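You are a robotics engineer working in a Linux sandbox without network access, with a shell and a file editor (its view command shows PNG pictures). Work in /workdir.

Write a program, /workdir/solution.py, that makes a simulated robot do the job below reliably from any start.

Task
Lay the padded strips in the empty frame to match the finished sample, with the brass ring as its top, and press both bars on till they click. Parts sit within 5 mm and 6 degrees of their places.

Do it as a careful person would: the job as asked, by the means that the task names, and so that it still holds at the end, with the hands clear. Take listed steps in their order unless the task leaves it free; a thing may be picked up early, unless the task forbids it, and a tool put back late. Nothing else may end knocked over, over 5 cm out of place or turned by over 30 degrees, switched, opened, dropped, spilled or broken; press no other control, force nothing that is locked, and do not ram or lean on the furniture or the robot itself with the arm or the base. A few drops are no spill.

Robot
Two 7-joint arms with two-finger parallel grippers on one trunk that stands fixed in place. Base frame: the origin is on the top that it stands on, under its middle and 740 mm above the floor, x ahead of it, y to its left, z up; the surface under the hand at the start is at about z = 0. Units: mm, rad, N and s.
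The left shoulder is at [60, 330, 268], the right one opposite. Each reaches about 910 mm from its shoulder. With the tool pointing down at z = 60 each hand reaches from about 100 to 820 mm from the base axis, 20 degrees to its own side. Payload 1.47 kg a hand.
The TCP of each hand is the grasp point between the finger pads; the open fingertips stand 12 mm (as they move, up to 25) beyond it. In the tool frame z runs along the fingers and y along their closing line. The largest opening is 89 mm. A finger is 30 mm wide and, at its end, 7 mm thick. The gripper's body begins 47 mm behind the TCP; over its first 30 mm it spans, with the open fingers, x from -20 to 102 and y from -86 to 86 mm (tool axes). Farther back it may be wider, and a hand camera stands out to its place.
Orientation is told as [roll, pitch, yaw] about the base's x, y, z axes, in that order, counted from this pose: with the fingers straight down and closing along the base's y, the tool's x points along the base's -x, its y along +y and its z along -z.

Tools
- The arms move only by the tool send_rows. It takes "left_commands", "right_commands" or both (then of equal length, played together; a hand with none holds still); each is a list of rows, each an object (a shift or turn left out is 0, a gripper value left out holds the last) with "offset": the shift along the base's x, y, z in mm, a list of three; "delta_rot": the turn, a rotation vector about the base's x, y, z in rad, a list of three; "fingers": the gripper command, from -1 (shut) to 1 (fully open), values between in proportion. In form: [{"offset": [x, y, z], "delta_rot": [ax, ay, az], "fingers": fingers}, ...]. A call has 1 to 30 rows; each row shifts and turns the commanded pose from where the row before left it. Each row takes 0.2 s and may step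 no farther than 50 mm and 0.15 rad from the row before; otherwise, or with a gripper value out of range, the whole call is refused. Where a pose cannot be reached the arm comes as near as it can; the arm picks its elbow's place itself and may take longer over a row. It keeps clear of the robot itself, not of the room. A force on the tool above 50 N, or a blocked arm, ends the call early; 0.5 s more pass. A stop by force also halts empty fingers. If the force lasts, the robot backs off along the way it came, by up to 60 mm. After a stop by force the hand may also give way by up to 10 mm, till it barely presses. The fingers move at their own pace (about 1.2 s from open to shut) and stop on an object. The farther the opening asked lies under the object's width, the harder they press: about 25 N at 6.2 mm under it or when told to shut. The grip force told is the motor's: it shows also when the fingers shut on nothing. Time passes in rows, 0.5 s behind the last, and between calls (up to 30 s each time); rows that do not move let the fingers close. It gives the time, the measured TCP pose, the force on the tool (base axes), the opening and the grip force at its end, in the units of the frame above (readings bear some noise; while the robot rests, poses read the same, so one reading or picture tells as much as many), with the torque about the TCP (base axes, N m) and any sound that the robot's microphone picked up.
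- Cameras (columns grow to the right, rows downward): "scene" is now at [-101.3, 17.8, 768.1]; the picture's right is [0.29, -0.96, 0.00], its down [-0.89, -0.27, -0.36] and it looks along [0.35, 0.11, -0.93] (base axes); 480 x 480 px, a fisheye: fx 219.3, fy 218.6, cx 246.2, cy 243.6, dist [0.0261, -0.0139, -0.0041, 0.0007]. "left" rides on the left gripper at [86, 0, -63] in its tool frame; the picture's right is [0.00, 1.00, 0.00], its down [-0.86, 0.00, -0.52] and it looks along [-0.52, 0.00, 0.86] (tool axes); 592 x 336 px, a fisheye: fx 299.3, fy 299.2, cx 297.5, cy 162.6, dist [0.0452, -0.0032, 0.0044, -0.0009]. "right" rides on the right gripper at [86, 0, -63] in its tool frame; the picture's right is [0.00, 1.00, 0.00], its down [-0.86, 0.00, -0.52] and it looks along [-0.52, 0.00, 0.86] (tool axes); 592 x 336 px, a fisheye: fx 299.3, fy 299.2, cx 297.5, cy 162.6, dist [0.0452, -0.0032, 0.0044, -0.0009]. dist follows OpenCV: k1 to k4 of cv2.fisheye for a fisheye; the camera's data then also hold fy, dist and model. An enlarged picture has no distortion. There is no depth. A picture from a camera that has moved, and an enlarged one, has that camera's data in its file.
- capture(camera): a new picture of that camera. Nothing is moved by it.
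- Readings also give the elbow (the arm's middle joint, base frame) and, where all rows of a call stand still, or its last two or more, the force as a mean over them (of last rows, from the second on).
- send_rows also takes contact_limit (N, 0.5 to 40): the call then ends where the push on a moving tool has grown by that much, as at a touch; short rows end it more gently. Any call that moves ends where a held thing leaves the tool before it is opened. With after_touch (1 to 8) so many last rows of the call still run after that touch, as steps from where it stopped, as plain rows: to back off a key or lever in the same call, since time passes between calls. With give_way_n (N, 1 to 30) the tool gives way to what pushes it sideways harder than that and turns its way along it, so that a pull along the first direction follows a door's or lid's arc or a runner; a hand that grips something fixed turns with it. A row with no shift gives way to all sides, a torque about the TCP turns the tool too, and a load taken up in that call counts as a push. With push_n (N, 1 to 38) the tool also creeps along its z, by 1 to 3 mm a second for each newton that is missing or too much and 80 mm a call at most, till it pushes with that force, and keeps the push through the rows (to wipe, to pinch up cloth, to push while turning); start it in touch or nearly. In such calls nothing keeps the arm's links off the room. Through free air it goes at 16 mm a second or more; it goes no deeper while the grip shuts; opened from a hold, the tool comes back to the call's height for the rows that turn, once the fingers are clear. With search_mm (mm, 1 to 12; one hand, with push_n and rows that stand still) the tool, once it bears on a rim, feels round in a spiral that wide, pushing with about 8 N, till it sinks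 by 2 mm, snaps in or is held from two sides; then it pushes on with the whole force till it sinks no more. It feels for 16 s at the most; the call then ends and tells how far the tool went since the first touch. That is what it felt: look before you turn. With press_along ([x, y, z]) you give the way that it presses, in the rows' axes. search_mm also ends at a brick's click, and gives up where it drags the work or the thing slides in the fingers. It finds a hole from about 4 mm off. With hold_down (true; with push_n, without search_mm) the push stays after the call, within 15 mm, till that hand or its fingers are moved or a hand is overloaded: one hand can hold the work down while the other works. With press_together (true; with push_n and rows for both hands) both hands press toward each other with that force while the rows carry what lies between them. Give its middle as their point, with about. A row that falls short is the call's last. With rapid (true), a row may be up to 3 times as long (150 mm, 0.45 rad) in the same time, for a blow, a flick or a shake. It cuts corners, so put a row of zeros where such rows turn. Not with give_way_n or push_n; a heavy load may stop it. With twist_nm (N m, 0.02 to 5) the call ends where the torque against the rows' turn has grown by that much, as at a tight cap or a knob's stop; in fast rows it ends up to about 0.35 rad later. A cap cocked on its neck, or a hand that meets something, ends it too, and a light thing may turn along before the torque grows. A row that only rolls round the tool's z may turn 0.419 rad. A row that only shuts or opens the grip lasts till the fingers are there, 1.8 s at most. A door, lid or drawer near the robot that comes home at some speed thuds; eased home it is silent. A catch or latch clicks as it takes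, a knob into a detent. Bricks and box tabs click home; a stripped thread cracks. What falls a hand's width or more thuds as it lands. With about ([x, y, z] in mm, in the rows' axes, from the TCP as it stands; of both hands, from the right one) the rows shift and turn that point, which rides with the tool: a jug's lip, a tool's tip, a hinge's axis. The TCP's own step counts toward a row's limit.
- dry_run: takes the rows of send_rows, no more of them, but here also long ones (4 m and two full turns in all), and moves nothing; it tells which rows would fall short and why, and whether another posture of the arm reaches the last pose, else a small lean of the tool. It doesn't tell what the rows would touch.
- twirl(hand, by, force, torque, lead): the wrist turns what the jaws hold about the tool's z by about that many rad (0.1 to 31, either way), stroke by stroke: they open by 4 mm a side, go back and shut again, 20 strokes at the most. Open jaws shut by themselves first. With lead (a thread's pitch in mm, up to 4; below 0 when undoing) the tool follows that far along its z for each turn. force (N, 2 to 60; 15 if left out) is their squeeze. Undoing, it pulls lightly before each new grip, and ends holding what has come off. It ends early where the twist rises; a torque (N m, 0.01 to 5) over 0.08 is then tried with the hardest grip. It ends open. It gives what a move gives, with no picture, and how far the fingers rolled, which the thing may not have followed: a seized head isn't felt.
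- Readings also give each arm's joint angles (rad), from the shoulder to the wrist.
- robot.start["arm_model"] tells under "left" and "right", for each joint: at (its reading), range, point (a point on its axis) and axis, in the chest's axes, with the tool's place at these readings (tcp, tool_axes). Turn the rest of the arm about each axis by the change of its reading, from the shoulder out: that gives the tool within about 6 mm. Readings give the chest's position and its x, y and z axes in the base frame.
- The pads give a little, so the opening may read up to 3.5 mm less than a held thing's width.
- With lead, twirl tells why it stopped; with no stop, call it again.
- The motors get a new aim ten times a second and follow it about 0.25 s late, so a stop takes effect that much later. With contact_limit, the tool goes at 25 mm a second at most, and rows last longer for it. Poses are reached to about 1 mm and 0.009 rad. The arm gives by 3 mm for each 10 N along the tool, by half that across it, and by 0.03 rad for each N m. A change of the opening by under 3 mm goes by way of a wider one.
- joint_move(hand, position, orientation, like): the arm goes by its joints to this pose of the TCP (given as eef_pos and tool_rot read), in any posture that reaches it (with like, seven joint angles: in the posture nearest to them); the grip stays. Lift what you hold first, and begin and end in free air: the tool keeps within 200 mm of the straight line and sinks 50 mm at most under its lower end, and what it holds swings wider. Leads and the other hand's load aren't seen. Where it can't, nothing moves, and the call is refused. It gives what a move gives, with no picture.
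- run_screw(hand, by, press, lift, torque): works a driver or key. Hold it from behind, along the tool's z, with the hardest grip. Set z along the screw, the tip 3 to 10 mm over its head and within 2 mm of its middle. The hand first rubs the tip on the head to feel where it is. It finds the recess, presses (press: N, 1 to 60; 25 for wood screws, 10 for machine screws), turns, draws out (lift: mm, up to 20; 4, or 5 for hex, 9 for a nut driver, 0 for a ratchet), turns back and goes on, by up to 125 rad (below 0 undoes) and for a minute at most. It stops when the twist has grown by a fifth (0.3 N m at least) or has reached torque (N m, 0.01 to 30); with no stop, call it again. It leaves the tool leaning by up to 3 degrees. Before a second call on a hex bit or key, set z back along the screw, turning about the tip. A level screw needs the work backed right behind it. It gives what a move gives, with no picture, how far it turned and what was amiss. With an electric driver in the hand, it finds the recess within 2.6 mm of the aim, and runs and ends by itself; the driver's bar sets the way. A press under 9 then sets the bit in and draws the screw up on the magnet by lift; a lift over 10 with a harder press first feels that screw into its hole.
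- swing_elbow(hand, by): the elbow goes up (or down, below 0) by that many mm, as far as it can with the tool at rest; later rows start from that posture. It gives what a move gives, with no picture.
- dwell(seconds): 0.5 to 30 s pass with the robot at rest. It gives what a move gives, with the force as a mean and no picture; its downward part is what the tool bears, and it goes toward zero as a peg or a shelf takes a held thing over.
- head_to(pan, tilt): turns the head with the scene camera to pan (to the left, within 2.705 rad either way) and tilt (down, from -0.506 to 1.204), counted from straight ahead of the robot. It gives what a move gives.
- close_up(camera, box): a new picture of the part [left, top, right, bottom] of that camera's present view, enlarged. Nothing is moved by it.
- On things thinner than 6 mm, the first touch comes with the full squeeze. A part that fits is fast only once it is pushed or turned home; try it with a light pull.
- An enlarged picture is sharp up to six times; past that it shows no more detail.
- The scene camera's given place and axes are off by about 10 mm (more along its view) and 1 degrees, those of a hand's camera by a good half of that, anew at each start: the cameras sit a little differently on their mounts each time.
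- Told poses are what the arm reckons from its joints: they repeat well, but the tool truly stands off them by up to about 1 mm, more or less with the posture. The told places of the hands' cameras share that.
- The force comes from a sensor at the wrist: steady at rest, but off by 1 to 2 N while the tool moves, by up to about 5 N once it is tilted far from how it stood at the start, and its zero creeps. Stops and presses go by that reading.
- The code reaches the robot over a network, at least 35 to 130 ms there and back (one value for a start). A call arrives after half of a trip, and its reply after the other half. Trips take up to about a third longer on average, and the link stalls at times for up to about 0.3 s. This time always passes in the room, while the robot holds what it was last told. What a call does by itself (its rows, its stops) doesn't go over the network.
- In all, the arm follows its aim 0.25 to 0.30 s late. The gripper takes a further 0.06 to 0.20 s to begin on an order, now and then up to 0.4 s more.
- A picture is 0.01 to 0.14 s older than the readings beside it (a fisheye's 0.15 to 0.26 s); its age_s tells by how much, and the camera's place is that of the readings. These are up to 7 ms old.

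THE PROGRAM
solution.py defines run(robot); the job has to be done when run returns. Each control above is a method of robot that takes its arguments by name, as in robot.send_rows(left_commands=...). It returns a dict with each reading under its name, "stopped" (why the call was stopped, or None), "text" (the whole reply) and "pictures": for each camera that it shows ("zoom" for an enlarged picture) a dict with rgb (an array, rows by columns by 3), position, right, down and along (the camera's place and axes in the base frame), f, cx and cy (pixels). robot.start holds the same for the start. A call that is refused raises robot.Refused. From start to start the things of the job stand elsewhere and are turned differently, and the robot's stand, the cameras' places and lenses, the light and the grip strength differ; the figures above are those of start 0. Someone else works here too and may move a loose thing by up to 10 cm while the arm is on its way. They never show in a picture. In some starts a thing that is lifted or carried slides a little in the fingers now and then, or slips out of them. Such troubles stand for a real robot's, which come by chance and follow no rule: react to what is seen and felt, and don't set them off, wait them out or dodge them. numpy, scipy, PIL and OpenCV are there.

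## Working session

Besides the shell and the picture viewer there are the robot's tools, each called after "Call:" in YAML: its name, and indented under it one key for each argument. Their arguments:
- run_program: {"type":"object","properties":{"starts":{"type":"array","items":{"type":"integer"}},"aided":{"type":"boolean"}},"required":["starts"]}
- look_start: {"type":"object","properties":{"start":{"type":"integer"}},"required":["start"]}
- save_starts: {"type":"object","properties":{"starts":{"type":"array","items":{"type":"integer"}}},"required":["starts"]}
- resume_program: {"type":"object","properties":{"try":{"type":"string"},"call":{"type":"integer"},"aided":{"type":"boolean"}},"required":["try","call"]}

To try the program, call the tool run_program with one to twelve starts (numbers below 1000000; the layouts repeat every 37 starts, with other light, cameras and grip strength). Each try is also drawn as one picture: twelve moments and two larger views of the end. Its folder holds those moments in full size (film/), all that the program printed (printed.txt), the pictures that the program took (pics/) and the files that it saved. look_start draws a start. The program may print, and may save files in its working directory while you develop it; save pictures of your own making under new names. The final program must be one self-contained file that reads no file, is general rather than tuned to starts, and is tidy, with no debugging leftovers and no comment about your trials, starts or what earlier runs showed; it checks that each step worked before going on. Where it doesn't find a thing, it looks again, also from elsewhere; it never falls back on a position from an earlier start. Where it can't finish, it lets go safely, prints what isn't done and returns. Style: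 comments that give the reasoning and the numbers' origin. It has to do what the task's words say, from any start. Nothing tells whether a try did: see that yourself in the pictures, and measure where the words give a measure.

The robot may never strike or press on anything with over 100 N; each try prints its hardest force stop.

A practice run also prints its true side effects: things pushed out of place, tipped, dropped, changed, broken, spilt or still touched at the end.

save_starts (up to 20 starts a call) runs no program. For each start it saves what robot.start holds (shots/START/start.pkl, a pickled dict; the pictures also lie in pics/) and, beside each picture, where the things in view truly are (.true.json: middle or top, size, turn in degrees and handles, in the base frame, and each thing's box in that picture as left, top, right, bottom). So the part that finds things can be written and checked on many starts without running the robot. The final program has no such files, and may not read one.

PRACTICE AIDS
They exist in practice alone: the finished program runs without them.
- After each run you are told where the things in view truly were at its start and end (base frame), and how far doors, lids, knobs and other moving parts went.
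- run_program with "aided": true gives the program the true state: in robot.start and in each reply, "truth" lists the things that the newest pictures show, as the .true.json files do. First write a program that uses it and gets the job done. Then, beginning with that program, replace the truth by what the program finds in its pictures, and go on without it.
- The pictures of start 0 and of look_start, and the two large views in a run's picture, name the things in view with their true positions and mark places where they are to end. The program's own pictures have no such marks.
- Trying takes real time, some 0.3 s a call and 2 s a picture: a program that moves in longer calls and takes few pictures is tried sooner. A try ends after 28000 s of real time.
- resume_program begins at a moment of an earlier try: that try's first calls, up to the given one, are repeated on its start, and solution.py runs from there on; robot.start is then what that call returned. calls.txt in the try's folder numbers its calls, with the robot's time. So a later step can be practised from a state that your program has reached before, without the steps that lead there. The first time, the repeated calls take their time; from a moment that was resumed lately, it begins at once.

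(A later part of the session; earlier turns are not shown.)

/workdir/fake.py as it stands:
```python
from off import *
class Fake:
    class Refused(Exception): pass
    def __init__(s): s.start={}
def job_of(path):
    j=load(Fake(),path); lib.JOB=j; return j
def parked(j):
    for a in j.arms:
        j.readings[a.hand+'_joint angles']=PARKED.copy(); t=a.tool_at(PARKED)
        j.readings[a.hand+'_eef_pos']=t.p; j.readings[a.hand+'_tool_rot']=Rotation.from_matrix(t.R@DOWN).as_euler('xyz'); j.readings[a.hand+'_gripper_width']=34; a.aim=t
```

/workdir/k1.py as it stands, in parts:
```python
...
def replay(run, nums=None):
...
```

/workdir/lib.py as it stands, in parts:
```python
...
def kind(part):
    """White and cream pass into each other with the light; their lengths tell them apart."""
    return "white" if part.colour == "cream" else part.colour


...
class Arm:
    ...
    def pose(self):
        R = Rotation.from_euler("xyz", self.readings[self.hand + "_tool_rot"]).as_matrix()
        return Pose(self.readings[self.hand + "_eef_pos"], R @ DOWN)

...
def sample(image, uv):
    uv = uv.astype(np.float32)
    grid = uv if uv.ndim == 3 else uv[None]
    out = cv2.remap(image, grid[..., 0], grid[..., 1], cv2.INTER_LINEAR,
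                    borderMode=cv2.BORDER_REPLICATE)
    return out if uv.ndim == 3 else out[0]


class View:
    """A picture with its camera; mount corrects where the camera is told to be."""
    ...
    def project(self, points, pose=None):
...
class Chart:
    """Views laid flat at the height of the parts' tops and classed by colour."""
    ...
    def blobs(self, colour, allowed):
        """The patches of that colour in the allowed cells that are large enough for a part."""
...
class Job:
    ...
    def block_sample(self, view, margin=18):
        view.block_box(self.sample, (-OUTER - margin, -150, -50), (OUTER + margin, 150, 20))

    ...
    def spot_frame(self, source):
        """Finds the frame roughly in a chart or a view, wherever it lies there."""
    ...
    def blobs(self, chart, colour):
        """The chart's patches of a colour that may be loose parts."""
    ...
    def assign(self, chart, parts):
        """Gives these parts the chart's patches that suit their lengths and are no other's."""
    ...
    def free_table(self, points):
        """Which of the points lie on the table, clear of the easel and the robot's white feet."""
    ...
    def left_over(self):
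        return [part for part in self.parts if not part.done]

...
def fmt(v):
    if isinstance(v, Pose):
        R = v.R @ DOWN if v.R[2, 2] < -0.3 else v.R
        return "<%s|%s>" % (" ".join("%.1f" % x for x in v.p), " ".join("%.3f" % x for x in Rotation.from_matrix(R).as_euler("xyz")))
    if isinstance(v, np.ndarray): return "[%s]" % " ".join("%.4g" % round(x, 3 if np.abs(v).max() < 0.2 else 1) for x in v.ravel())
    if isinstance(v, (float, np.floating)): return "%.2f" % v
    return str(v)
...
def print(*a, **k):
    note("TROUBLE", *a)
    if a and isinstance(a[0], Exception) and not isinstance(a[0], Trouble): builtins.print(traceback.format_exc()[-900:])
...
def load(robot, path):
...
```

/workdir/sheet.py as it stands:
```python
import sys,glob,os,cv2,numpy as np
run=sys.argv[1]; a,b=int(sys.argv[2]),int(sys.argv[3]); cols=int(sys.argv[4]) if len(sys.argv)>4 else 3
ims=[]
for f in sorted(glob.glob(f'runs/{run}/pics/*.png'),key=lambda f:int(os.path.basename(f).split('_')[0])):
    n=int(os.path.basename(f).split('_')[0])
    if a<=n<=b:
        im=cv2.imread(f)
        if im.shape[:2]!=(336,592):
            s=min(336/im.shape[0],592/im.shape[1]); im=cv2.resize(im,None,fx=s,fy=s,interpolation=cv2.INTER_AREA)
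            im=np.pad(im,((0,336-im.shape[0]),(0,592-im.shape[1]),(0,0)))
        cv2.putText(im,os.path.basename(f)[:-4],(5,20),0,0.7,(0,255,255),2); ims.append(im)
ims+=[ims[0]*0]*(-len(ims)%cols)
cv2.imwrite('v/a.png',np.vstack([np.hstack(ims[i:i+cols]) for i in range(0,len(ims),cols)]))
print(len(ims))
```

```bash
cd /workdir && sed -n 1128,1226p solution.py; sed -n 1640,1872p solution.py
```

```text
@dataclass
class Blob:
    """A patch of one colour on a chart, taken as a rectangle."""
    colour: str
    pose: Pose
    length: float
    cut: bool     # it runs into ground that wasn't seen, so it may be longer


class Chart:
    """Views laid flat at the height of the parts' tops and classed by colour."""

    CELL, HEIGHT = 2.5, 16.0

    def __init__(self, views, low, high):
        xs, ys = (np.arange(a, b, self.CELL) for a, b in zip(low, high))
        self.points = np.stack([*np.meshgrid(xs, ys, indexing="ij"),
                                np.full((len(xs), len(ys)), self.HEIGHT)], -1)
        self.views, self.source = views, np.zeros(self.points.shape[:2], int)
        self.like, best = {}, np.full(self.source.shape, np.inf)
        # Each view has its own exposure, so they are classed first and joined afterward.
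        for i, view in enumerate(views):
            uv = view.project(self.points)
            off_middle = np.linalg.norm(uv / view.clear.shape[::-1] - 0.5, axis=-1)
            take = view.shows(uv) & (off_middle < best)
            best[take], self.source[take] = off_middle[take], i
            for name, like in self.classed(sample(view.colour, uv), view.shows(uv)).items():
                self.like[name] = np.where(take, like, self.like.get(name, np.float32(0)))
        self.seen = best < np.inf

    def classed(self, colour, seen):
        # Shadows are taken out by the brightness of the wood within about 50 mm.
        wood = (classify(colour)["wood"] > 0.9) * seen.astype(np.float32)
        colour[..., 2] -= (cv2.GaussianBlur(wood * colour[..., 2], (0, 0), 20)
                           / (cv2.GaussianBlur(wood, (0, 0), 20) + 0.02))
        like = classify(colour)
        # Pale cloth differs from felt, trays and walls only in being narrow: it is either
        # brighter than what lies on both sides of it, or it has wood on both sides.
        bare = cv2.morphologyEx(like["wood"], cv2.MORPH_OPEN, self.disc(8))
        brighter, on_wood = (cv2.morphologyEx(np.where(seen, image, 1).astype(np.float32),
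                                              cv2.MORPH_TOPHAT, self.disc(20))
                             for image in (colour[..., 2], 1 - bare))
        pale = like["white"] + like.pop("cream")
        like["white"] = np.maximum(pale * (brighter > 0.1), (pale + like["tray"]) * (on_wood > 0.5))
        # Between a rail and a strip the felt is narrow too, but it stands out far less.
        like["bright"] = pale * (brighter > 0.3)
        # Warm light on a wall can come nearer to wood than to any other colour, but it stays
        # greyer than the table, whose own hue may deepen a good deal toward its edges.
        greyer = colour[..., :2] @ unit(GREY)
        off_hue = colour[..., :2] @ (unit(GREY)[::-1] * (1, -1))
        like["table"] = np.float32((greyer < 0.085) & (greyer > -0.2) & (np.abs(off_hue) < 0.06))
        return like

    def disc(self, radius):
        return cv2.getStructuringElement(cv2.MORPH_ELLIPSE, (2 * int(radius / self.CELL) + 1,) * 2)

    def within(self, pose, half, margin=0.0):
        return box_distance(pose.inv()(self.points)[..., :2], -half[:2], half[:2]) < margin

    def at(self, image, points):
        """What an image of the chart's cells holds at these points."""
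        return sample(image, (points - self.points[0, 0])[..., 1::-1] / self.CELL)

    def blobs(self, colour, allowed):
        """The patches of that colour in the allowed cells that are large enough for a part."""
        mask = ((self.like[colour] > 0.4) & allowed).astype(np.uint8)
        # Where two colours meet, their blend makes a thin line of a third; opening drops it.
        mask = cv2.morphologyEx(cv2.medianBlur(mask, 3), cv2.MORPH_OPEN, self.disc(5))
        count, label = cv2.connectedComponents(mask)
        rim = cv2.dilate((~self.seen).astype(np.uint8), self.disc(6)) > 0
        found = []
        for cells in (np.argwhere(label == i) for i in range(1, count)):
            while len(cells) * self.CELL ** 2 > 300:
                xy = self.points[tuple(cells.T)][:, :2].astype(np.float32)
                own = np.ones(len(xy), bool)
                if min(cv2.minAreaRect(xy)[1]) > 65:
                    own = self.fullest_band(xy)
                (x, y), (a, b), angle = cv2.minAreaRect(xy[own])
                pose = Pose.flat(x, y, self.HEIGHT, np.radians(angle + 90 * (b > a)))
                view = self.views[np.bincount(self.source[tuple(cells[own].T)]).argmax()]
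                # Seen at a slant, a part's end face adds to its length.
                sight = pose.inv()(view.pose.p)
                length = max(a, b) - 0.6 * HIGH * abs(sight[0] / sight[2])
                if own.sum() * self.CELL ** 2 > 300:
                    found.append(Blob(colour, pose, length, rim[tuple(cells[own].T)].sum() > 5))
                cells = cells[~own]
        return found

    @staticmethod
    def fullest_band(xy):
        """Of parts that touch, the longest: the points in the fullest straight band of 40 mm."""
        bands = []
        for angle in np.arange(0, np.pi, 0.05):
            across = xy @ (np.cos(angle), np.sin(angle))
            middles = np.arange(across.min(), across.max(), 4)
            bands.append(max(np.abs(across - middles[:, None]) < 20, key=np.sum))
        return max(bands, key=np.sum)

        self.survey()
        self.spot_frame(self.chart)

    def blobs(self, chart, colour):
        """The chart's patches of a colour that may be loose parts."""
        allowed = self.free_table(chart.points)
        if colour == "brown":
            allowed &= (~chart.within(self.frame, np.array([OUTER, OUTER]), 9)
                        | chart.within(self.frame, np.array([INNER, INNER]), -12))
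        if colour == "yellow":
            allowed &= ~chart.within(self.frame @ Pose(Y * RING), np.array([17, 17]))
        for part in self.parts:
            if part.done and kind(part) == colour:
                allowed &= ~chart.within(self.frame @ part.slot, part.half, 7)
        # A strip that fell may show its grey backing.
        turned_over = colour not in ("white", "brown") and any(
            part.fell and not part.done and kind(part) == colour for part in self.parts)
        return chart.blobs(colour, allowed) + (self.blobs(chart, "white") if turned_over else [])

    def assign(self, chart, parts):
        """Gives these parts the chart's patches that suit their lengths and are no other's."""
        for colour in {kind(part) for part in parts}:
            wanted = [part for part in parts if kind(part) == colour]
            others = [p for p in self.parts if kind(p) == colour and p.pose and p not in wanted]
            blobs = [b for b in self.blobs(chart, colour)
                     if not near_any(b.pose.p, [p.pose.p for p in others if not p.done])]
            # The further columns stand for not being seen: a misfit of 30 mm is as likely.
            cost = np.tile([99.0] * len(blobs) + [30.0] * len(wanted), (len(wanted), 1))
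            for (i, part), (j, blob) in itertools.product(enumerate(wanted), enumerate(blobs)):
                short = part.size[0] - blob.length
                if not near_any(blob.pose.p, part.mirages):
                    cost[i, j] = 12 + short / 10 if blob.cut and short > 12 else abs(short)
                    # Grey may be a backing, but as well the felt between strips and a rail.
                    cost[i, j] += 10 * (blob.colour != colour)
            for i, j in zip(*linear_sum_assignment(cost)):
                if j < len(blobs):
                    wanted[i].pose = Pose(blobs[j].pose.p * (1, 1, 0) + 13 * Z, blobs[j].pose.R)

    def resurvey(self):
        """Finds all loose parts anew; those out of the scene camera's sight keep their places."""
        self.survey()
        # A hand has measured the frame more exactly, unless someone has moved it since.
        measured = self.frame
        if self.spot_frame(self.chart) and np.linalg.norm(self.frame.p - measured.p) < 20:
            self.frame = measured
        loose = [p for p in self.parts if not p.done and (
            p.pose is None or self.chart.seen[self.chart.within(Pose(p.pose.p), p.half)].all())]
        for part in loose:
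            part.pose = None
        self.assign(self.chart, loose)

    def search(self, part):
        """Takes a few wide views with the hands, first of what the scene camera can't see."""
        points = self.chart.points[::8, ::8]
        # The parts are laid out for both hands to reach, round the frame.
        likely = np.where(self.chart.seen[::8, ::8], 0.05, 1.0) * self.free_table(points)
        likely *= np.exp(-(np.linalg.norm(points - self.frame.p, axis=-1) / 600) ** 4)
        poses = [Pose.flat(x, y, 250, yaw) @ Pose(R=DOWN) for x, y, yaw in itertools.product(
            range(100, 700, 110), range(-690, 700, 115), np.arange(8) * np.pi / 4)]
        sights = np.array([in_sight(pose, points) for pose in poses])
        free = np.array([arm.feasible(poses, arm.opening)[1] > 15 for arm in self.arms])
        for _ in range(5):
            worth = (sights * likely * part.searched).sum((1, 2)) * free
            # The arm that is down already is preferred, as a change of arms takes long.
            worth *= [[0.5 if arm.parked else 1] for arm in self.arms]
            k, i = np.unravel_index(worth.argmax(), worth.shape)
            part.searched = part.searched * np.where(sights[i], 0.5, 1)
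            self.arms[k].travel(poses[i])
            view, middle = self.view_for(part, self.arms[k]), poses[i].p[:2]
            part.searched *= np.where(sights[i] & view.shows(view.project(points)), 0.05, 1)
            self.assign(Chart([view], middle - 340, middle + 340),
                        [p for p in self.left_over() if p.pose is None])
            if part.pose:
                return
        # It may have been passed over after all; those places get another and milder look.
        part.mirages.clear()
        part.doubts += 1
        raise Trouble(f"{part} is nowhere to be seen")

    def view_for(self, part, arm):
        """A hand's view without the sample and the laid strips that could be taken for the part."""
        view = arm.look()
        # The margin round the sample could itself hide a part that lies close beside it.
        self.block_sample(view, 18 - 9 * min(part.doubts, 2))
        for other in self.parts:
            if other.done and kind(other) == kind(part):
                view.block_box(self.frame @ other.slot, -other.half - 2, other.half + 2)
        return view

    def look_at(self, part, margin=20.0, opposite=None):
        """A view of the part and that much round it: if it can be had, close, aslant and broadside.

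        Broadside, a long strip fits into the picture and shows which of its sides is cloth.
        Each view is taken from a new place, as glare or a shadow may have spoilt the last.
        """
        level, half = part.footprint()
        points = level(box_points(-(half + margin) * (1, 1, 0), (half + margin) * (1, 1, 0), 5))
        # How high the tool stands; how far the camera is behind and beside the part, by its height.
        z, slant, side, yaw = np.array(list(itertools.product(
            (115, 170, 250), (0.5, 0.25, 0.7), (0, 0.45, -0.45), np.arange(16) * np.pi / 8))).T
        height = z - CAMERA[2] - HIGH
        places = np.stack([CAMERA[0] - slant * height, side * height, z], 1)
        poses = [Pose.flat(*level.p[:2], 0, level.yaw + a) @ Pose(p, DOWN)
                 for a, p in zip(yaw, places)]
        eyes = np.array([pose(CAMERA) for pose in poses])
        across = level.inv()(eyes)[:, 1] / height
        if opposite is None:
            across = np.abs(across)
        else:
            across *= -np.sign(level.inv()(opposite.pose.p)[1])
        liking = (25 * np.mean([in_sight(pose, points) for pose in poses], 1) - z / 60
                  + 10 * np.minimum(across, 0.45) - 3 * np.abs(slant - 0.5) - 2 * np.abs(side))
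        for eye in part.eyes:
            liking -= 3 * np.exp(-((eyes - eye) ** 2).sum(1) / 70 ** 2)
        grasp, ways = self.best_grasp(part), []
        for arm in self.arms:
            q, gaps = arm.feasible(poses, arm.opening)
            effort = np.abs(q - arm.q).max(1) / 2 + 3 * (grasp is not None and grasp.arm is not arm)
            ways += sorted((effort[i] - liking[i], arm.hand, i, arm)
                           for i in np.flatnonzero(gaps > 10))[:3]
        for *_, i, arm in sorted(ways):
            part.eyes.append(eyes[i])
            try:
                arm.travel(poses[i])
            except Refusal:
                continue
            return self.view_for(part, arm)
        raise self.mirage(part, f"no hand can look at {part}")

    def place_of(self, part):
        return self.frame @ part.slot if part.done else part.pose

    def in_frame(self, point):
        return np.abs(self.frame.inv()(point)[:2]).max() < OUTER + 10

    def guesses(self, part, view):
        """Level poses and lengths to start from: the last known, and the view's patches."""
        around, eye = part.pose.p[:2], view.pose.p
        yield part.pose.level(), part.size[0]
        chart = Chart([view], around - 240, around + 240)
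        blobs = self.blobs(chart, kind(part))
        if part.fell and kind(part) == "white":
            blobs += chart.blobs("bright", chart.within(self.frame, np.array([OUTER, OUTER])))
        for blob in blobs:
            short, fell_in = part.size[0] - blob.length, self.in_frame(blob.pose.p)
            if short > -60 and (short < 45 or blob.cut or fell_in):
                # Its middle is half-way up a tray's step, or it fell on the strips in the frame.
                for z in (13, 33)[:1 + fell_in]:
                    place = eye + (blob.pose.p - eye) * (eye[2] - z - 3) / (eye[2] - Chart.HEIGHT)
                    yield Pose(place - 3 * Z, blob.pose.R), blob.length

    def locate(self, part, view):
        """Finds the part in a hand's view near where it was last seen, telling it by its length."""
        fits = [fit_patch([view], part, pose, length) for pose, length in self.guesses(part, view)]
        # Parts bear out 0.7 of their area or more.
        fits = [fit for fit in fits if fit.score > max(0.4, 0.6 - 0.07 * part.doubts)
                and not near_any(fit.pose.p, part.mirages)]
        # One view doesn't tell the height, which leaves the length open by up to 10 mm.
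        suiting = [fit for fit in fits if abs(fit.length - part.size[0]) < 12 + 4 * part.doubts]
        if suiting:
            part.pose = max(suiting, key=lambda fit: (
                fit.score + 0.15 * min(fit.ends) - abs(fit.length - part.size[0]) / 50
                - np.linalg.norm(fit.pose.p - part.pose.p) / 500
                - 0.2 * near_any(fit.pose.p, part.doubted))).pose
            return True
        for fit in fits:
            if near_any(fit.pose.p, [part.pose.p]) and min(fit.ends) > 0:
                self.exchange(part, fit)
        return False

    def exchange(self, part, fit):
        """Where what was taken for the part is another strip of its colour, they swap places."""
        for other in self.left_over():
            if (other is not part and kind(other) == kind(part)
                    and abs(other.size[0] - fit.length) < 8):
                part.mirages.append(fit.pose.p)
                elsewhere = other.pose and not near_any(other.pose.p, part.mirages)
                part.pose = other.pose if elsewhere else None
                other.pose, other.mirages = fit.pose, []
                raise Trouble(f"what was taken for {part} is {other}")

    def find(self, part):
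        """Looks ever more widely until a hand's view shows the part; gives that view."""
        if part.pose is None:
            self.resurvey()
        if part.pose is None:
            self.search(part)
        # Someone may have moved it by up to 100 mm.
        for margin in (20, 100):
            view = self.look_at(part, margin)
            if self.locate(part, view):
                return view
        raise self.mirage(part, f"{part} isn't where it seemed to be")

    @staticmethod
    def mirage(part, why):
        """Gives up the part's place, so that it is next looked for elsewhere."""
        part.mirages.append(part.pose.p)
        part.pose = None
        return Trouble(why)

    def measure(self, part):
        """Finds just how the part lies, and tells whether both its ends were seen."""
        views = [self.find(part)]
        grasp, guess = self.best_grasp(part), part.pose.level()
        # The view from just over the grasp is the most exact; after doubts others are tried too.
        if grasp and part.doubts % 3 < 2:
            self.approach(grasp, part)
            views.append(self.view_for(part, grasp.arm))
        else:
            views.append(self.look_at(part, opposite=views[0]))
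        grounds = (0, FLOOR, RAIL, TOP) if self.in_frame(part.pose.p) else (0, TRAY)
        while True:
            patch = fit_patch(views, part, guess, part.size[0])
            fit = fit_lying(views, part, patch.pose, grounds)
            if min(patch.score, fit.score + 0.2) < max(0.4, 0.6 - 0.05 * part.doubts):
                part.doubts += 1
                part.doubted.append(part.pose.p)
                raise Trouble(f"the views of {part} don't agree")
            part.pose, misfit = fit.pose, abs(patch.length - part.size[0])
            plain = upright(fit.pose) and not (part.is_bar and part.fell)
            if len(views) > 2 or (plain and min(patch.ends) > 0 and misfit < 6):
                break
            # A look from the other side shows a hidden end, and which side is the backing.
            views.append(self.look_at(part, opposite=views[0]))
        if misfit > 9:
            self.exchange(part, patch)
        if misfit > 9 + 3 * part.doubts:
            raise self.mirage(part, f"what was taken for {part} is {patch.length:.0f} mm long")
        return min(patch.ends) > 0 and misfit < 9

    # ------------------------------------------------------------------------ taking and moving
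```

```bash
cd /workdir && sed -n 2114,2141p solution.py; grep -n "def feel" -B2 -A28 solution.py; grep -n "    def move" -A48 solution.py; grep -n "    def call" -A32 solution.py; grep -n "^DIP\|^OVERRUN\|^ASIDE\|^RAIL\|^INNER\|^FLOOR\|^HIGH\|^WIDE\|^TOP\|^SWEEP\|^DEPTH" solution.py; cat r1.py | head -60
```

```text
        self.frame = self.frame.shifted(self.push(None, self.frame, pushes, 6, 7.0))

    def free_table(self, points):
        """Which of the points lie on the table, clear of the easel and the robot's white feet."""
        table, low, high = self.table
        free = box_distance(table.inv()(points), low, high) < -5
        for arm in self.arms:
            free &= np.linalg.norm((points - arm.shoulder)[..., :2], axis=-1) > 70
        for pose, low, high in self.furniture:
            free &= box_distance(pose.inv()(points), low, high) > 5
        return free

    def occupied(self, part):
        """The chart's cells that the frame, the other loose parts, furniture or robot stand on."""
        chart = self.chart
        taken = ~self.free_table(chart.points) | chart.within(Pose(), np.array([50, 50]))
        taken |= chart.within(self.frame, np.array([OUTER, RING + 15]), 10)
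        for other in self.left_over():
            if other.pose and other is not part:
                taken |= chart.within(*other.footprint(), 5)
        return taken

    @staticmethod
    def room(free):
        """For each of the chart's cells, how far it is to the nearest one that isn't free."""
        cells = cv2.distanceTransform(np.pad(free, 1).astype(np.uint8), cv2.DIST_L2, 5)
        return cells[1:-1, 1:-1] * Chart.CELL

464-        return reply
465-
466:    def feel(self, pose, newtons=4.0, step=4.0):
467-        """Slowly to the pose, stopping at a touch; tells whether it got there freely."""
468-        reply = self.move(pose, step=step, contact_limit=newtons)
469-        return not reply["stopped"] and np.linalg.norm(self.pose.p - pose.p) < 3
470-
471-    def settle(self, pose, within=0.35):
472-        """The joints stick about a millimetre short of their aim, so it aims past by the miss."""
473-        rest = self.force
474-        for _ in range(3):
475-            shift, twist = pose.p - self.pose.p, rotvec(pose.R @ self.pose.R.T)
476-            if (max(np.abs(shift).max(), 80 * np.abs(twist).max()) < within
477-                    or np.linalg.norm(self.force - rest) > 5):
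478-                break
479-            self.move(Pose(self.aim.p + shift, turn(twist, 1.0) @ self.aim.R))
480-
481-    def grip(self, opening):
482-        self.call("send_rows", **{self.hand + "_commands": [{"fingers": opening / 44.5 - 1}]})
483-
484-    def passable(self, a, b, margin):
485-        """Whether the joints can go straight from a to b, no nearer to things than at its ends."""
486-        q = np.linspace(a, b, int(np.abs(b - a).max() / 0.04) + 2)
487-        gaps, hand = self.clearance(q, self.opening), self.balls(q, self.opening)[1]
488-        heights = (hand[..., 2] - hand[..., 3]).min(1)
489-        R, p = self.links(q)
490-        tcp = R[:, 7] @ self.tcp.p + p[:, 7]
491-        # The last two are joint_move's own bounds of 200 and 50 mm, with a margin.
492-        return (gaps.min() > min(margin, gaps[0], gaps[-1]) - 2
493-                and heights.min() > min(CLUTTER + 10, heights[0], heights[-1]) - 2
494-                and np.linalg.norm(tcp - np.linspace(tcp[0], tcp[-1], len(q)), axis=1).max() < 180
448:    def move(self, *poses, opening=None, step=30.0, **options):
449-        """In straight lines through the poses, step mm a row; the fingers move meanwhile."""
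450-        rows, last = [], self.aim
451-        for pose in poses:
452-            shift, twist = pose.p - last.p, rotvec(pose.R @ last.R.T)
453-            count = int(max(np.linalg.norm(shift) / step, np.linalg.norm(twist) / 0.1)) + 1
454-            rows += [{"offset": (shift / count).tolist(), "delta_rot": (twist / count).tolist()}
455-                     for _ in range(count)]
456-            last = pose
457-        if opening is not None:
458-            rows[0]["fingers"] = opening / 44.5 - 1
459-        reply = self.call("send_rows", **{self.hand + "_commands": rows}, **options)
460-        strayed = np.linalg.norm(self.pose.p - last.p) > 4
461-        self.aim = self.pose if reply["stopped"] or strayed else last
462-        if not options and (reply["stopped"] or strayed):
463-            raise Trouble(f"the {self.hand} arm fell short: {reply['stopped']}")
464-        return reply
465-
466-    def feel(self, pose, newtons=4.0, step=4.0):
467-        """Slowly to the pose, stopping at a touch; tells whether it got there freely."""
468-        reply = self.move(pose, step=step, contact_limit=newtons)
469-        return not reply["stopped"] and np.linalg.norm(self.pose.p - pose.p) < 3
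470-
471-    def settle(self, pose, within=0.35):
472-        """The joints stick about a millimetre short of their aim, so it aims past by the miss."""
473-        rest = self.force
474-        for _ in range(3):
475-            shift, twist = pose.p - self.pose.p, rotvec(pose.R @ self.pose.R.T)
476-            if (max(np.abs(shift).max(), 80 * np.abs(twist).max()) < within
477-                    or np.linalg.norm(self.force - rest) > 5):
478-                break
479-            self.move(Pose(self.aim.p + shift, turn(twist, 1.0) @ self.aim.R))
480-
481-    def grip(self, opening):
482-        self.call("send_rows", **{self.hand + "_commands": [{"fingers": opening / 44.5 - 1}]})
483-
484-    def passable(self, a, b, margin):
485-        """Whether the joints can go straight from a to b, no nearer to things than at its ends."""
486-        q = np.linspace(a, b, int(np.abs(b - a).max() / 0.04) + 2)
487-        gaps, hand = self.clearance(q, self.opening), self.balls(q, self.opening)[1]
488-        heights = (hand[..., 2] - hand[..., 3]).min(1)
489-        R, p = self.links(q)
490-        tcp = R[:, 7] @ self.tcp.p + p[:, 7]
491-        # The last two are joint_move's own bounds of 200 and 50 mm, with a margin.
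492-        return (gaps.min() > min(margin, gaps[0], gaps[-1]) - 2
493-                and heights.min() > min(CLUTTER + 10, heights[0], heights[-1]) - 2
494-                and np.linalg.norm(tcp - np.linspace(tcp[0], tcp[-1], len(q)), axis=1).max() < 180
495-                and tcp[:, 2].min() > min(tcp[0, 2], tcp[-1, 2]) - 40)
496-
438:    def call(self, control, **arguments):
439-        try:
440-            reply = getattr(self.robot, control)(**arguments)
441-        except self.robot.Refused as why:
442-            raise Refusal(f"{control} was refused: {why}") from None
443-        self.readings.update(reply)
444-        self.clicks += any(line.startswith("heard") and ("snap" in line or "click" in line)
445-                           for line in reply["text"].splitlines())
446-        return reply
447-
448-    def move(self, *poses, opening=None, step=30.0, **options):
449-        """In straight lines through the poses, step mm a row; the fingers move meanwhile."""
450-        rows, last = [], self.aim
451-        for pose in poses:
452-            shift, twist = pose.p - last.p, rotvec(pose.R @ last.R.T)
453-            count = int(max(np.linalg.norm(shift) / step, np.linalg.norm(twist) / 0.1)) + 1
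454-            rows += [{"offset": (shift / count).tolist(), "delta_rot": (twist / count).tolist()}
455-                     for _ in range(count)]
456-            last = pose
457-        if opening is not None:
458-            rows[0]["fingers"] = opening / 44.5 - 1
459-        reply = self.call("send_rows", **{self.hand + "_commands": rows}, **options)
460-        strayed = np.linalg.norm(self.pose.p - last.p) > 4
461-        self.aim = self.pose if reply["stopped"] or strayed else last
462-        if not options and (reply["stopped"] or strayed):
463-            raise Trouble(f"the {self.hand} arm fell short: {reply['stopped']}")
464-        return reply
465-
466-    def feel(self, pose, newtons=4.0, step=4.0):
467-        """Slowly to the pose, stopping at a touch; tells whether it got there freely."""
468-        reply = self.move(pose, step=step, contact_limit=newtons)
469-        return not reply["stopped"] and np.linalg.norm(self.pose.p - pose.p) < 3
470-
157:WIDE, HIGH, SQUARE = 20.0, 18.0, 32.0   # a strip's width and height; the middle patch's side
159:FLOOR, RAIL, TRAY = 6.0, 14.0, 8.0      # the frame's felt, the top of its rails, a tray's top
160:INNER, OUTER = 96.5, 112.2              # half the frame's width inside and outside its rails
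1427:DEPTH = 5.5       # how far the tips reach down a strip's sides; it drops that far when let go
1428:ASIDE = 3.5       # how far off its place a strip is lowered: more than all errors together
1429:OVERRUN = 0.4     # how far past its place it is slid, which closes up the ones before it
1432:SWEEP = 24.0      # the level stroke with which the upper finger rolls it the rest of the way
1435:DIP = 8.0         # in a tight gap, how much lower one end is held than the middle
1437:TOP = FLOOR + HIGH


def run(robot):
    global JOB
    job = JOB = Job(Spy(robot))
    job.work()
    job.leave()
    note("END", *job.left_over(), real=time.time() - T0)
    builtins.print('\n' * 3000)
```

```bash
cd /workdir && cat f8.py; cat m5.py | head -40; ls src; cat build.sh final.sh; ls runs/046_start237/pics | grep png | sed -n 1,60p | tr '\n' ' '; grep -n "class View" -A75 solution.py | head -130
```

```text
# show the views of dumps
from f1 import *
run=sys.argv[1]; ims=[]
for name in sys.argv[2:]:
    d=load_dump(run,os.path.basename(glob.glob(f'runs/{run}/d{int(name):03d}_*.pkl')[0])[:-4])
    ims+=[overlay(v) for v in views_of(d)]
ims+=[ims[0]*0]*(-len(ims)%3)
cv2.imwrite('v/a.png',np.vstack([np.hstack(ims[i:i+3]) for i in range(0,len(ims),3)])[...,::-1])
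from k1 import *
j=replay(sys.argv[1]); j.spot_frame(j.chart); ch=j.chart
for f in j.furniture: print(fmt(f[0]),np.round(f[1]),np.round(f[2]))
rgb=np.zeros(ch.points.shape,np.float32)
for i,v in enumerate(ch.views):
    m=(ch.source==i)&ch.seen; rgb[m]=sample(v.rgb,v.project(ch.points))[m]
a=rgb.copy(); a[~j.free_table(ch.points)]*=0.6
b=rgb*0.4; b[ch.like['white']>0.4]=(255,255,255); b[~j.free_table(ch.points)]*=0.5
for bl in j.blobs(ch,'white'): print(fmt(bl.pose),round(bl.length),bl.cut)
im=np.vstack([a[::-1,::-1],b[::-1,::-1]]).astype(np.uint8)
cv2.imwrite('v/a.png',cv2.resize(im,None,fx=1.8,fy=1.8)[...,::-1])
a_base.py
b_arm.py
c_see.py
d_chart.py
e_job.py
f_run.py
z_debug.py
#!/bin/sh
cat src/[a-y]_*.py src/z_debug.py > lib.py
cat lib.py "$1" > solution.py
#!/bin/sh
cat src/[a-y]_*.py | grep -v '^\s*\(note\|dump\|peek\|save\)(' > ${1:-solution.py}
python3 -m py_compile ${1:-solution.py}
000_left.png 000_right.png 000_scene.png 006_scene.png 007_zoom.png 008_zoom.png 009_zoom.png 010_zoom.png 015_right.png 018_right.png 022_right.png 025_right.png 029_right.png 043_left.png 046_left.png 050_left.png 053_left.png 057_left.png 067_zoom.png 068_zoom.png 069_zoom.png 072_zoom.png 073_zoom.png 074_zoom.png 075_zoom.png 076_zoom.png 077_zoom.png 082_left.png 086_left.png 090_left.png 094_left.png 099_left.png 104_left.png 108_left.png 111_zoom.png 112_zoom.png 113_zoom.png 118_left.png 122_left.png 125_left.png 130_left.png 134_left.png 137_zoom.png 138_zoom.png 139_zoom.png 144_left.png 147_left.png 151_left.png 154_left.png 157_left.png 161_left.png 164_zoom.png 165_zoom.png 166_zoom.png 171_left.png 174_left.png 179_left.png 182_left.png 185_left.png 189_zoom.png 637:class View:
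638-    """A picture with its camera; mount corrects where the camera is told to be."""
639-
640-    def __init__(self, picture, mount=np.zeros(6)):
641-        self.rgb = picture["rgb"].astype(np.float32)
642-        axes = np.stack([picture[k] for k in ("right", "down", "along")], 1)
643-        self.told = Pose(picture["position"], Rotation.from_matrix(axes).as_matrix())
644-        self.pose = self.told.nudged(mount)
645-        self.f = np.array([picture["f"], picture.get("fy", picture["f"])])
646-        self.centre = np.array([picture["cx"], picture["cy"]])
647-        self.dist = picture.get("dist")
648-        self.clear = np.ones(self.rgb.shape[:2], np.float32)
649-        self.clear[[0, 1, -2, -1]] = self.clear[:, [0, 1, -2, -1]] = 0
650-        # The added 6 keeps the grain of dark pixels from swamping their ratios.
651-        log = np.log(cv2.GaussianBlur(self.rgb, (0, 0), 0.8) + 6)
652-        colour = np.stack([log[..., 0] - log[..., 1], log[..., 2] - log[..., 1], log[..., 1]], -1)
653-        self.colour = colour - self.wood(colour[::3, ::3][~self.floor()[::3, ::3]])
654-
655-    def floor(self):
656-        """The pixels that look past the table's near edge, at a floor of another wood."""
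657-        off = (np.dstack(np.indices(self.clear.shape)[::-1]) - self.centre) / self.f
658-        r = np.linalg.norm(off, axis=-1) + 1e-9
659-        rays = np.dstack([off, r / (r if self.dist is None else np.tan(r))]) @ self.pose.R.T
660-        return rays[..., 0] * self.pose.p[2] < np.minimum(rays[..., 2], 0) * self.pose.p[0]
661-
662-    @staticmethod
663-    def wood(pixels):
664-        """The wood is the commonest bright colour whose blue lacks 1.5 times what its red gains."""
665-        a, b, light = pixels.T
666-        near = (b < -0.15) & (b > -0.55) & (np.abs(a + 0.65 * b) < 0.08) & (light > 4.4)
667-        wood = np.array([0.2, -0.3, 4.9], np.float32)
668-        for _ in range(3):
669-            if near.sum() > 100:
670-                wood = np.median(pixels[near], 0)
671-            near = (np.hypot(a - wood[0], b - wood[1]) < 0.07) & (light > 4.4)
672-        return wood
673-
674-    def project(self, points, pose=None):
675-        pose = pose or self.pose
676-        q = (points - pose.p) @ pose.R
677-        if self.dist is None:
678-            return self.centre + self.f * q[..., :2] / np.maximum(q[..., 2:], 1)
679-        r = np.hypot(q[..., 0], q[..., 1]) + 1e-9
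680-        angle = np.arctan2(r, q[..., 2])
681-        bent = angle * np.polyval([*self.dist[::-1], 1], angle ** 2)
682-        return self.centre + self.f * q[..., :2] * (bent / r)[..., None]
683-
684-    def shows(self, uv):
685-        return sample(self.clear, uv) > 0.9
686-
687-    def pixels_per_mm(self, point):
688-        return self.f[0] / np.linalg.norm(point - self.pose.p)
689-
690-    def covered(self, points):
691-        """The pixels that a convex body with these points covers."""
692-        mask = np.zeros(self.clear.shape, np.uint8)
693-        points = points[unit(points - self.pose.p) @ self.pose.R[:, 2] > 0.15]
694-        if len(points) > 2:
695-            outline = cv2.convexHull(self.project(points).round().astype(np.int32))
696-            cv2.fillConvexPoly(mask, outline, 1)
697-        return mask > 0
698-
699-    def block(self, points):
700-        """Leaves out what a convex body with these points hides."""
701-        self.clear = np.where(self.covered(points), np.float32(0), self.clear)
702-
703-    def block_box(self, pose, low, high):
704-        self.block(pose(box_points(low, high, 5)))
705-
706-    def block_balls(self, centres, radii):
707-        for centre, radius in zip(centres, radii):
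708-            # The balls right at the camera stand for its own mount, which it doesn't see.
709-            if np.linalg.norm(centre - self.pose.p) > radius + 60:
710-                self.block(centre + radius * BALL)
711-
712-    def edges(self, like, image, uv, normal, reach):
```

```bash
cd /workdir && cat k1.py; cat > m6.py <<'E'
from k1 import *
import json
run=sys.argv[1]
j=replay(run); j.spot_frame(j.chart)
rows=[]
for name in sys.argv[2:]:
    d=json.load(open(f'runs/{run}/pics/{name}.json')); d['rgb']=cv2.imread(f'runs/{run}/pics/{name}.png')[...,::-1]
    v=View(d); mid=v.pose.p[:2]
    ch=Chart([v],mid-340,mid+340)
    rgb=sample(v.rgb,v.project(ch.points))*ch.seen[...,None]
    a=rgb.copy(); a[~j.free_table(ch.points)]*=0.6
    b=rgb*0.4; b[ch.like['white']>0.4]=(255,255,255); b[~j.free_table(ch.points)]*=0.5
    print(name,np.round(v.pose.p))
    for bl in j.blobs(ch,'white'): print('   ',fmt(bl.pose),round(bl.length),bl.cut)
    im=cv2.resize(np.hstack([a[::-1,::-1],b[::-1,::-1]]).astype(np.uint8),None,fx=336/a.shape[0],fy=336/a.shape[0])
    rows.append(np.hstack([np.ascontiguousarray(d['rgb']),im]))
cv2.imwrite('v/a.png',np.vstack(rows)[...,::-1])
E
OMP_NUM_THREADS=1 python3 m6.py 046_start237 082_left 086_left 118_left 122_left
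```

```text
# replay the survey of a run offline
from fake import *
import sys
def replay(run, nums=None):
    P=[p for p in pics("runs/"+run,"0[01]*") if not os.path.basename(p["file"]).startswith("000")]
    st=pickle.load(open('runs/042_start111/prep.pkl','rb'))['start']
    class R(Fake):
        def __init__(s): s.start=st; s.P=iter(P)
        def head_to(s,**k): pass
        dwell=head_to
        def capture(s,camera): return dict(pictures={camera:next(s.P)})
        def close_up(s,**k): return dict(pictures={'zoom':next(s.P)})
    j=Job(R()); lib.JOB=j; parked(j); j.read_the_sample(); j.survey(); return j
if __name__=='__main__':
    j=replay(sys.argv[1])
    for f in j.furniture: print(fmt(f[0]),np.round(f[1]),np.round(f[2]))
    print(j.spot_frame(j.chart),fmt(j.frame))
    ch=j.chart
    rgb=np.zeros(ch.points.shape,np.float32)
    for i,v in enumerate(ch.views):
        m=(ch.source==i)&ch.seen; rgb[m]=sample(v.rgb,v.project(ch.points))[m]
    im=np.vstack([rgb[::-1,::-1],np.dstack([ch.like['table'][::-1,::-1]*255]*3)]).astype(np.uint8)
    cv2.imwrite('v/a.png',cv2.resize(im,None,fx=1.5,fy=1.5)[...,::-1])
    for v in ch.views:
        log=np.log(cv2.GaussianBlur(v.rgb,(0,0),0.8)+6); c=np.stack([log[...,0]-log[...,1],log[...,2]-log[...,1],log[...,1]],-1)
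        print((c-v.colour)[0,0].round(3), v.rgb.shape)
082_left [272. 514. 312.]
    <160.2 432.3 16.0|0.000 0.000 1.384> 107 True
    <384.0 848.0 16.0|0.000 0.000 0.000> 111 False
086_left [601.  55. 313.]
    <326.8 50.7 16.0|0.000 0.000 0.020> 123 False
    <307.4 252.4 16.0|0.000 0.000 1.816> 26 False
    <349.6 365.0 16.0|0.000 0.000 0.197> 50 False
118_left [ 14. 575. 313.]
    <149.8 420.4 16.0|0.000 0.000 1.385> 174 False
122_left [ 66. 540. 234.]
    <149.3 420.8 16.0|0.000 0.000 1.388> 177 False
    <364.2 335.4 16.0|0.000 0.000 2.601> 38 False
```

View /workdir/v/a.png

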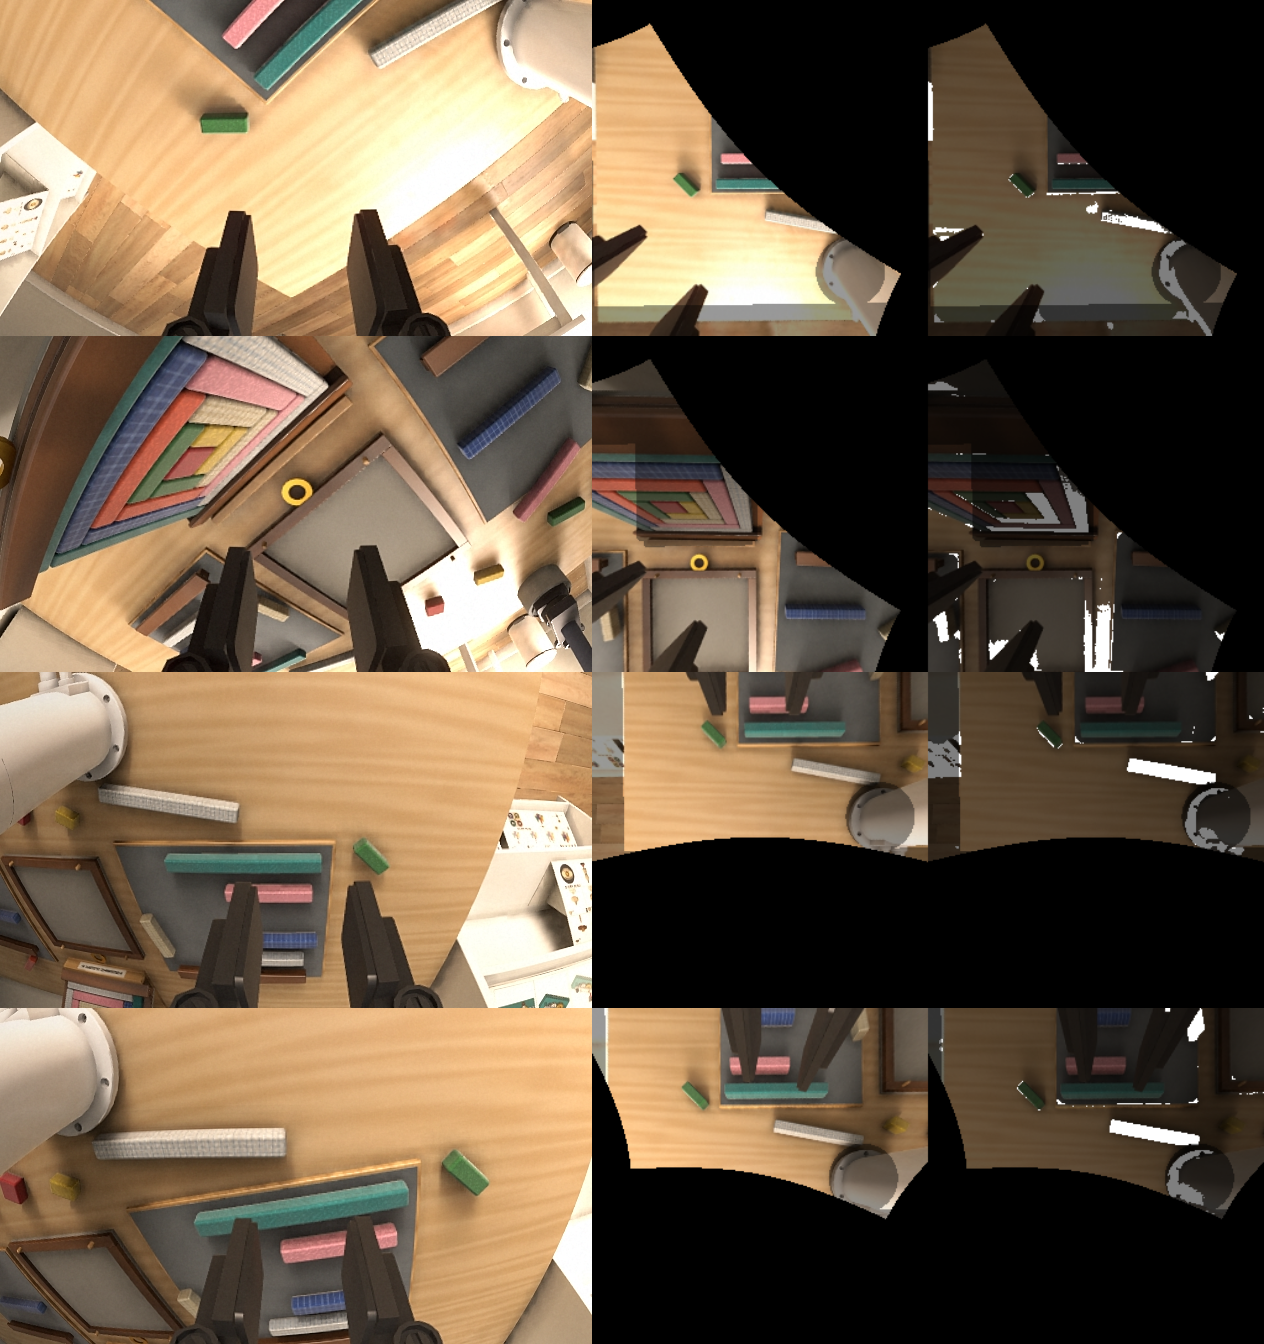

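```bash
cd /workdir && cat > m7.py <<'E'
from k1 import *
import json
run=sys.argv[1]
def pic(name):
    d=json.load(open(f'runs/{run}/pics/{name}.json')); d['rgb']=cv2.imread(f'runs/{run}/pics/{name}.png')[...,::-1]; return d
j=replay(run); j.spot_frame(j.chart)
j.assign(j.chart,j.parts)
def show(t):
    print(t); 
    for p in j.parts:
        if kind(p)=='white': print('   ',p,p.pose and fmt(p.pose))
show('survey')
for bl in j.blobs(j.chart,'white'): print('  blob',fmt(bl.pose),round(bl.length),bl.cut)
for name in sys.argv[2:]:
    v=View(pic(name)); j.block_sample(v); mid=v.pose.p[:2]
    j.assign(Chart([v],mid-340,mid+340),[p for p in j.left_over() if p.pose is None]); show(name)
E
OMP_NUM_THREADS=1 python3 m7.py 046_start237 082_left 086_left 118_left 122_left; ls shots | head -50 | tr '\n' ' '; python3 - <<'E'
import json,glob
for f in glob.glob('/workdir/shots/15/pics/*scene*.true.json'):
    d=json.load(open(f)); 
    for t in (d if isinstance(d,list) else d.get('things',d)):
        s=str(t)
        if 'white' in s or 'cream' in s: print(s[:260])
E
python3 sheet.py 046_start237 82 400 6
```

```text
survey
    the white piece of 172 mm None
    the white piece of 152 mm <425.0 527.5 13.0|0.000 0.000 1.571>
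    the cream piece of 92 mm <382.0 371.4 13.0|0.000 0.000 0.170>
    the cream piece of 72 mm <358.7 -204.7 13.0|0.000 0.000 2.145>
  blob <358.7 -204.7 16.0|0.000 0.000 2.145> 77 False
  blob <382.0 371.4 16.0|0.000 0.000 0.170> 99 False
  blob <425.0 527.5 16.0|0.000 0.000 1.571> 152 False
082_left
    the white piece of 172 mm <160.2 432.3 13.0|0.000 0.000 1.384>
    the white piece of 152 mm <425.0 527.5 13.0|0.000 0.000 1.571>
    the cream piece of 92 mm <382.0 371.4 13.0|0.000 0.000 0.170>
    the cream piece of 72 mm <358.7 -204.7 13.0|0.000 0.000 2.145>
086_left
    the white piece of 172 mm <160.2 432.3 13.0|0.000 0.000 1.384>
    the white piece of 152 mm <425.0 527.5 13.0|0.000 0.000 1.571>
    the cream piece of 92 mm <382.0 371.4 13.0|0.000 0.000 0.170>
    the cream piece of 72 mm <358.7 -204.7 13.0|0.000 0.000 2.145>
118_left
    the white piece of 172 mm <160.2 432.3 13.0|0.000 0.000 1.384>
    the white piece of 152 mm <425.0 527.5 13.0|0.000 0.000 1.571>
    the cream piece of 92 mm <382.0 371.4 13.0|0.000 0.000 0.170>
    the cream piece of 72 mm <358.7 -204.7 13.0|0.000 0.000 2.145>
122_left
    the white piece of 172 mm <160.2 432.3 13.0|0.000 0.000 1.384>
    the white piece of 152 mm <425.0 527.5 13.0|0.000 0.000 1.571>
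    the cream piece of 92 mm <382.0 371.4 13.0|0.000 0.000 0.170>
    the cream piece of 72 mm <358.7 -204.7 13.0|0.000 0.000 2.145>
0 1 10 11 12 13 14 15 16 17 18 19 2 20 21 22 23 24 25 26 27 28 29 3 30 31 32 33 34 35 36 4 5 6 7 8 9 84
```

View /workdir/v/a.png

```text
read_image /workdir/v/a.png failed: ret.returncode=1, ret.stderr=b'convert: the picture is 3552x4704 pixels; each side may be at most 4096\n'
```

```bash
cd /workdir && python3 sheet.py 046_start237 90 161 3
```

```text
24
```

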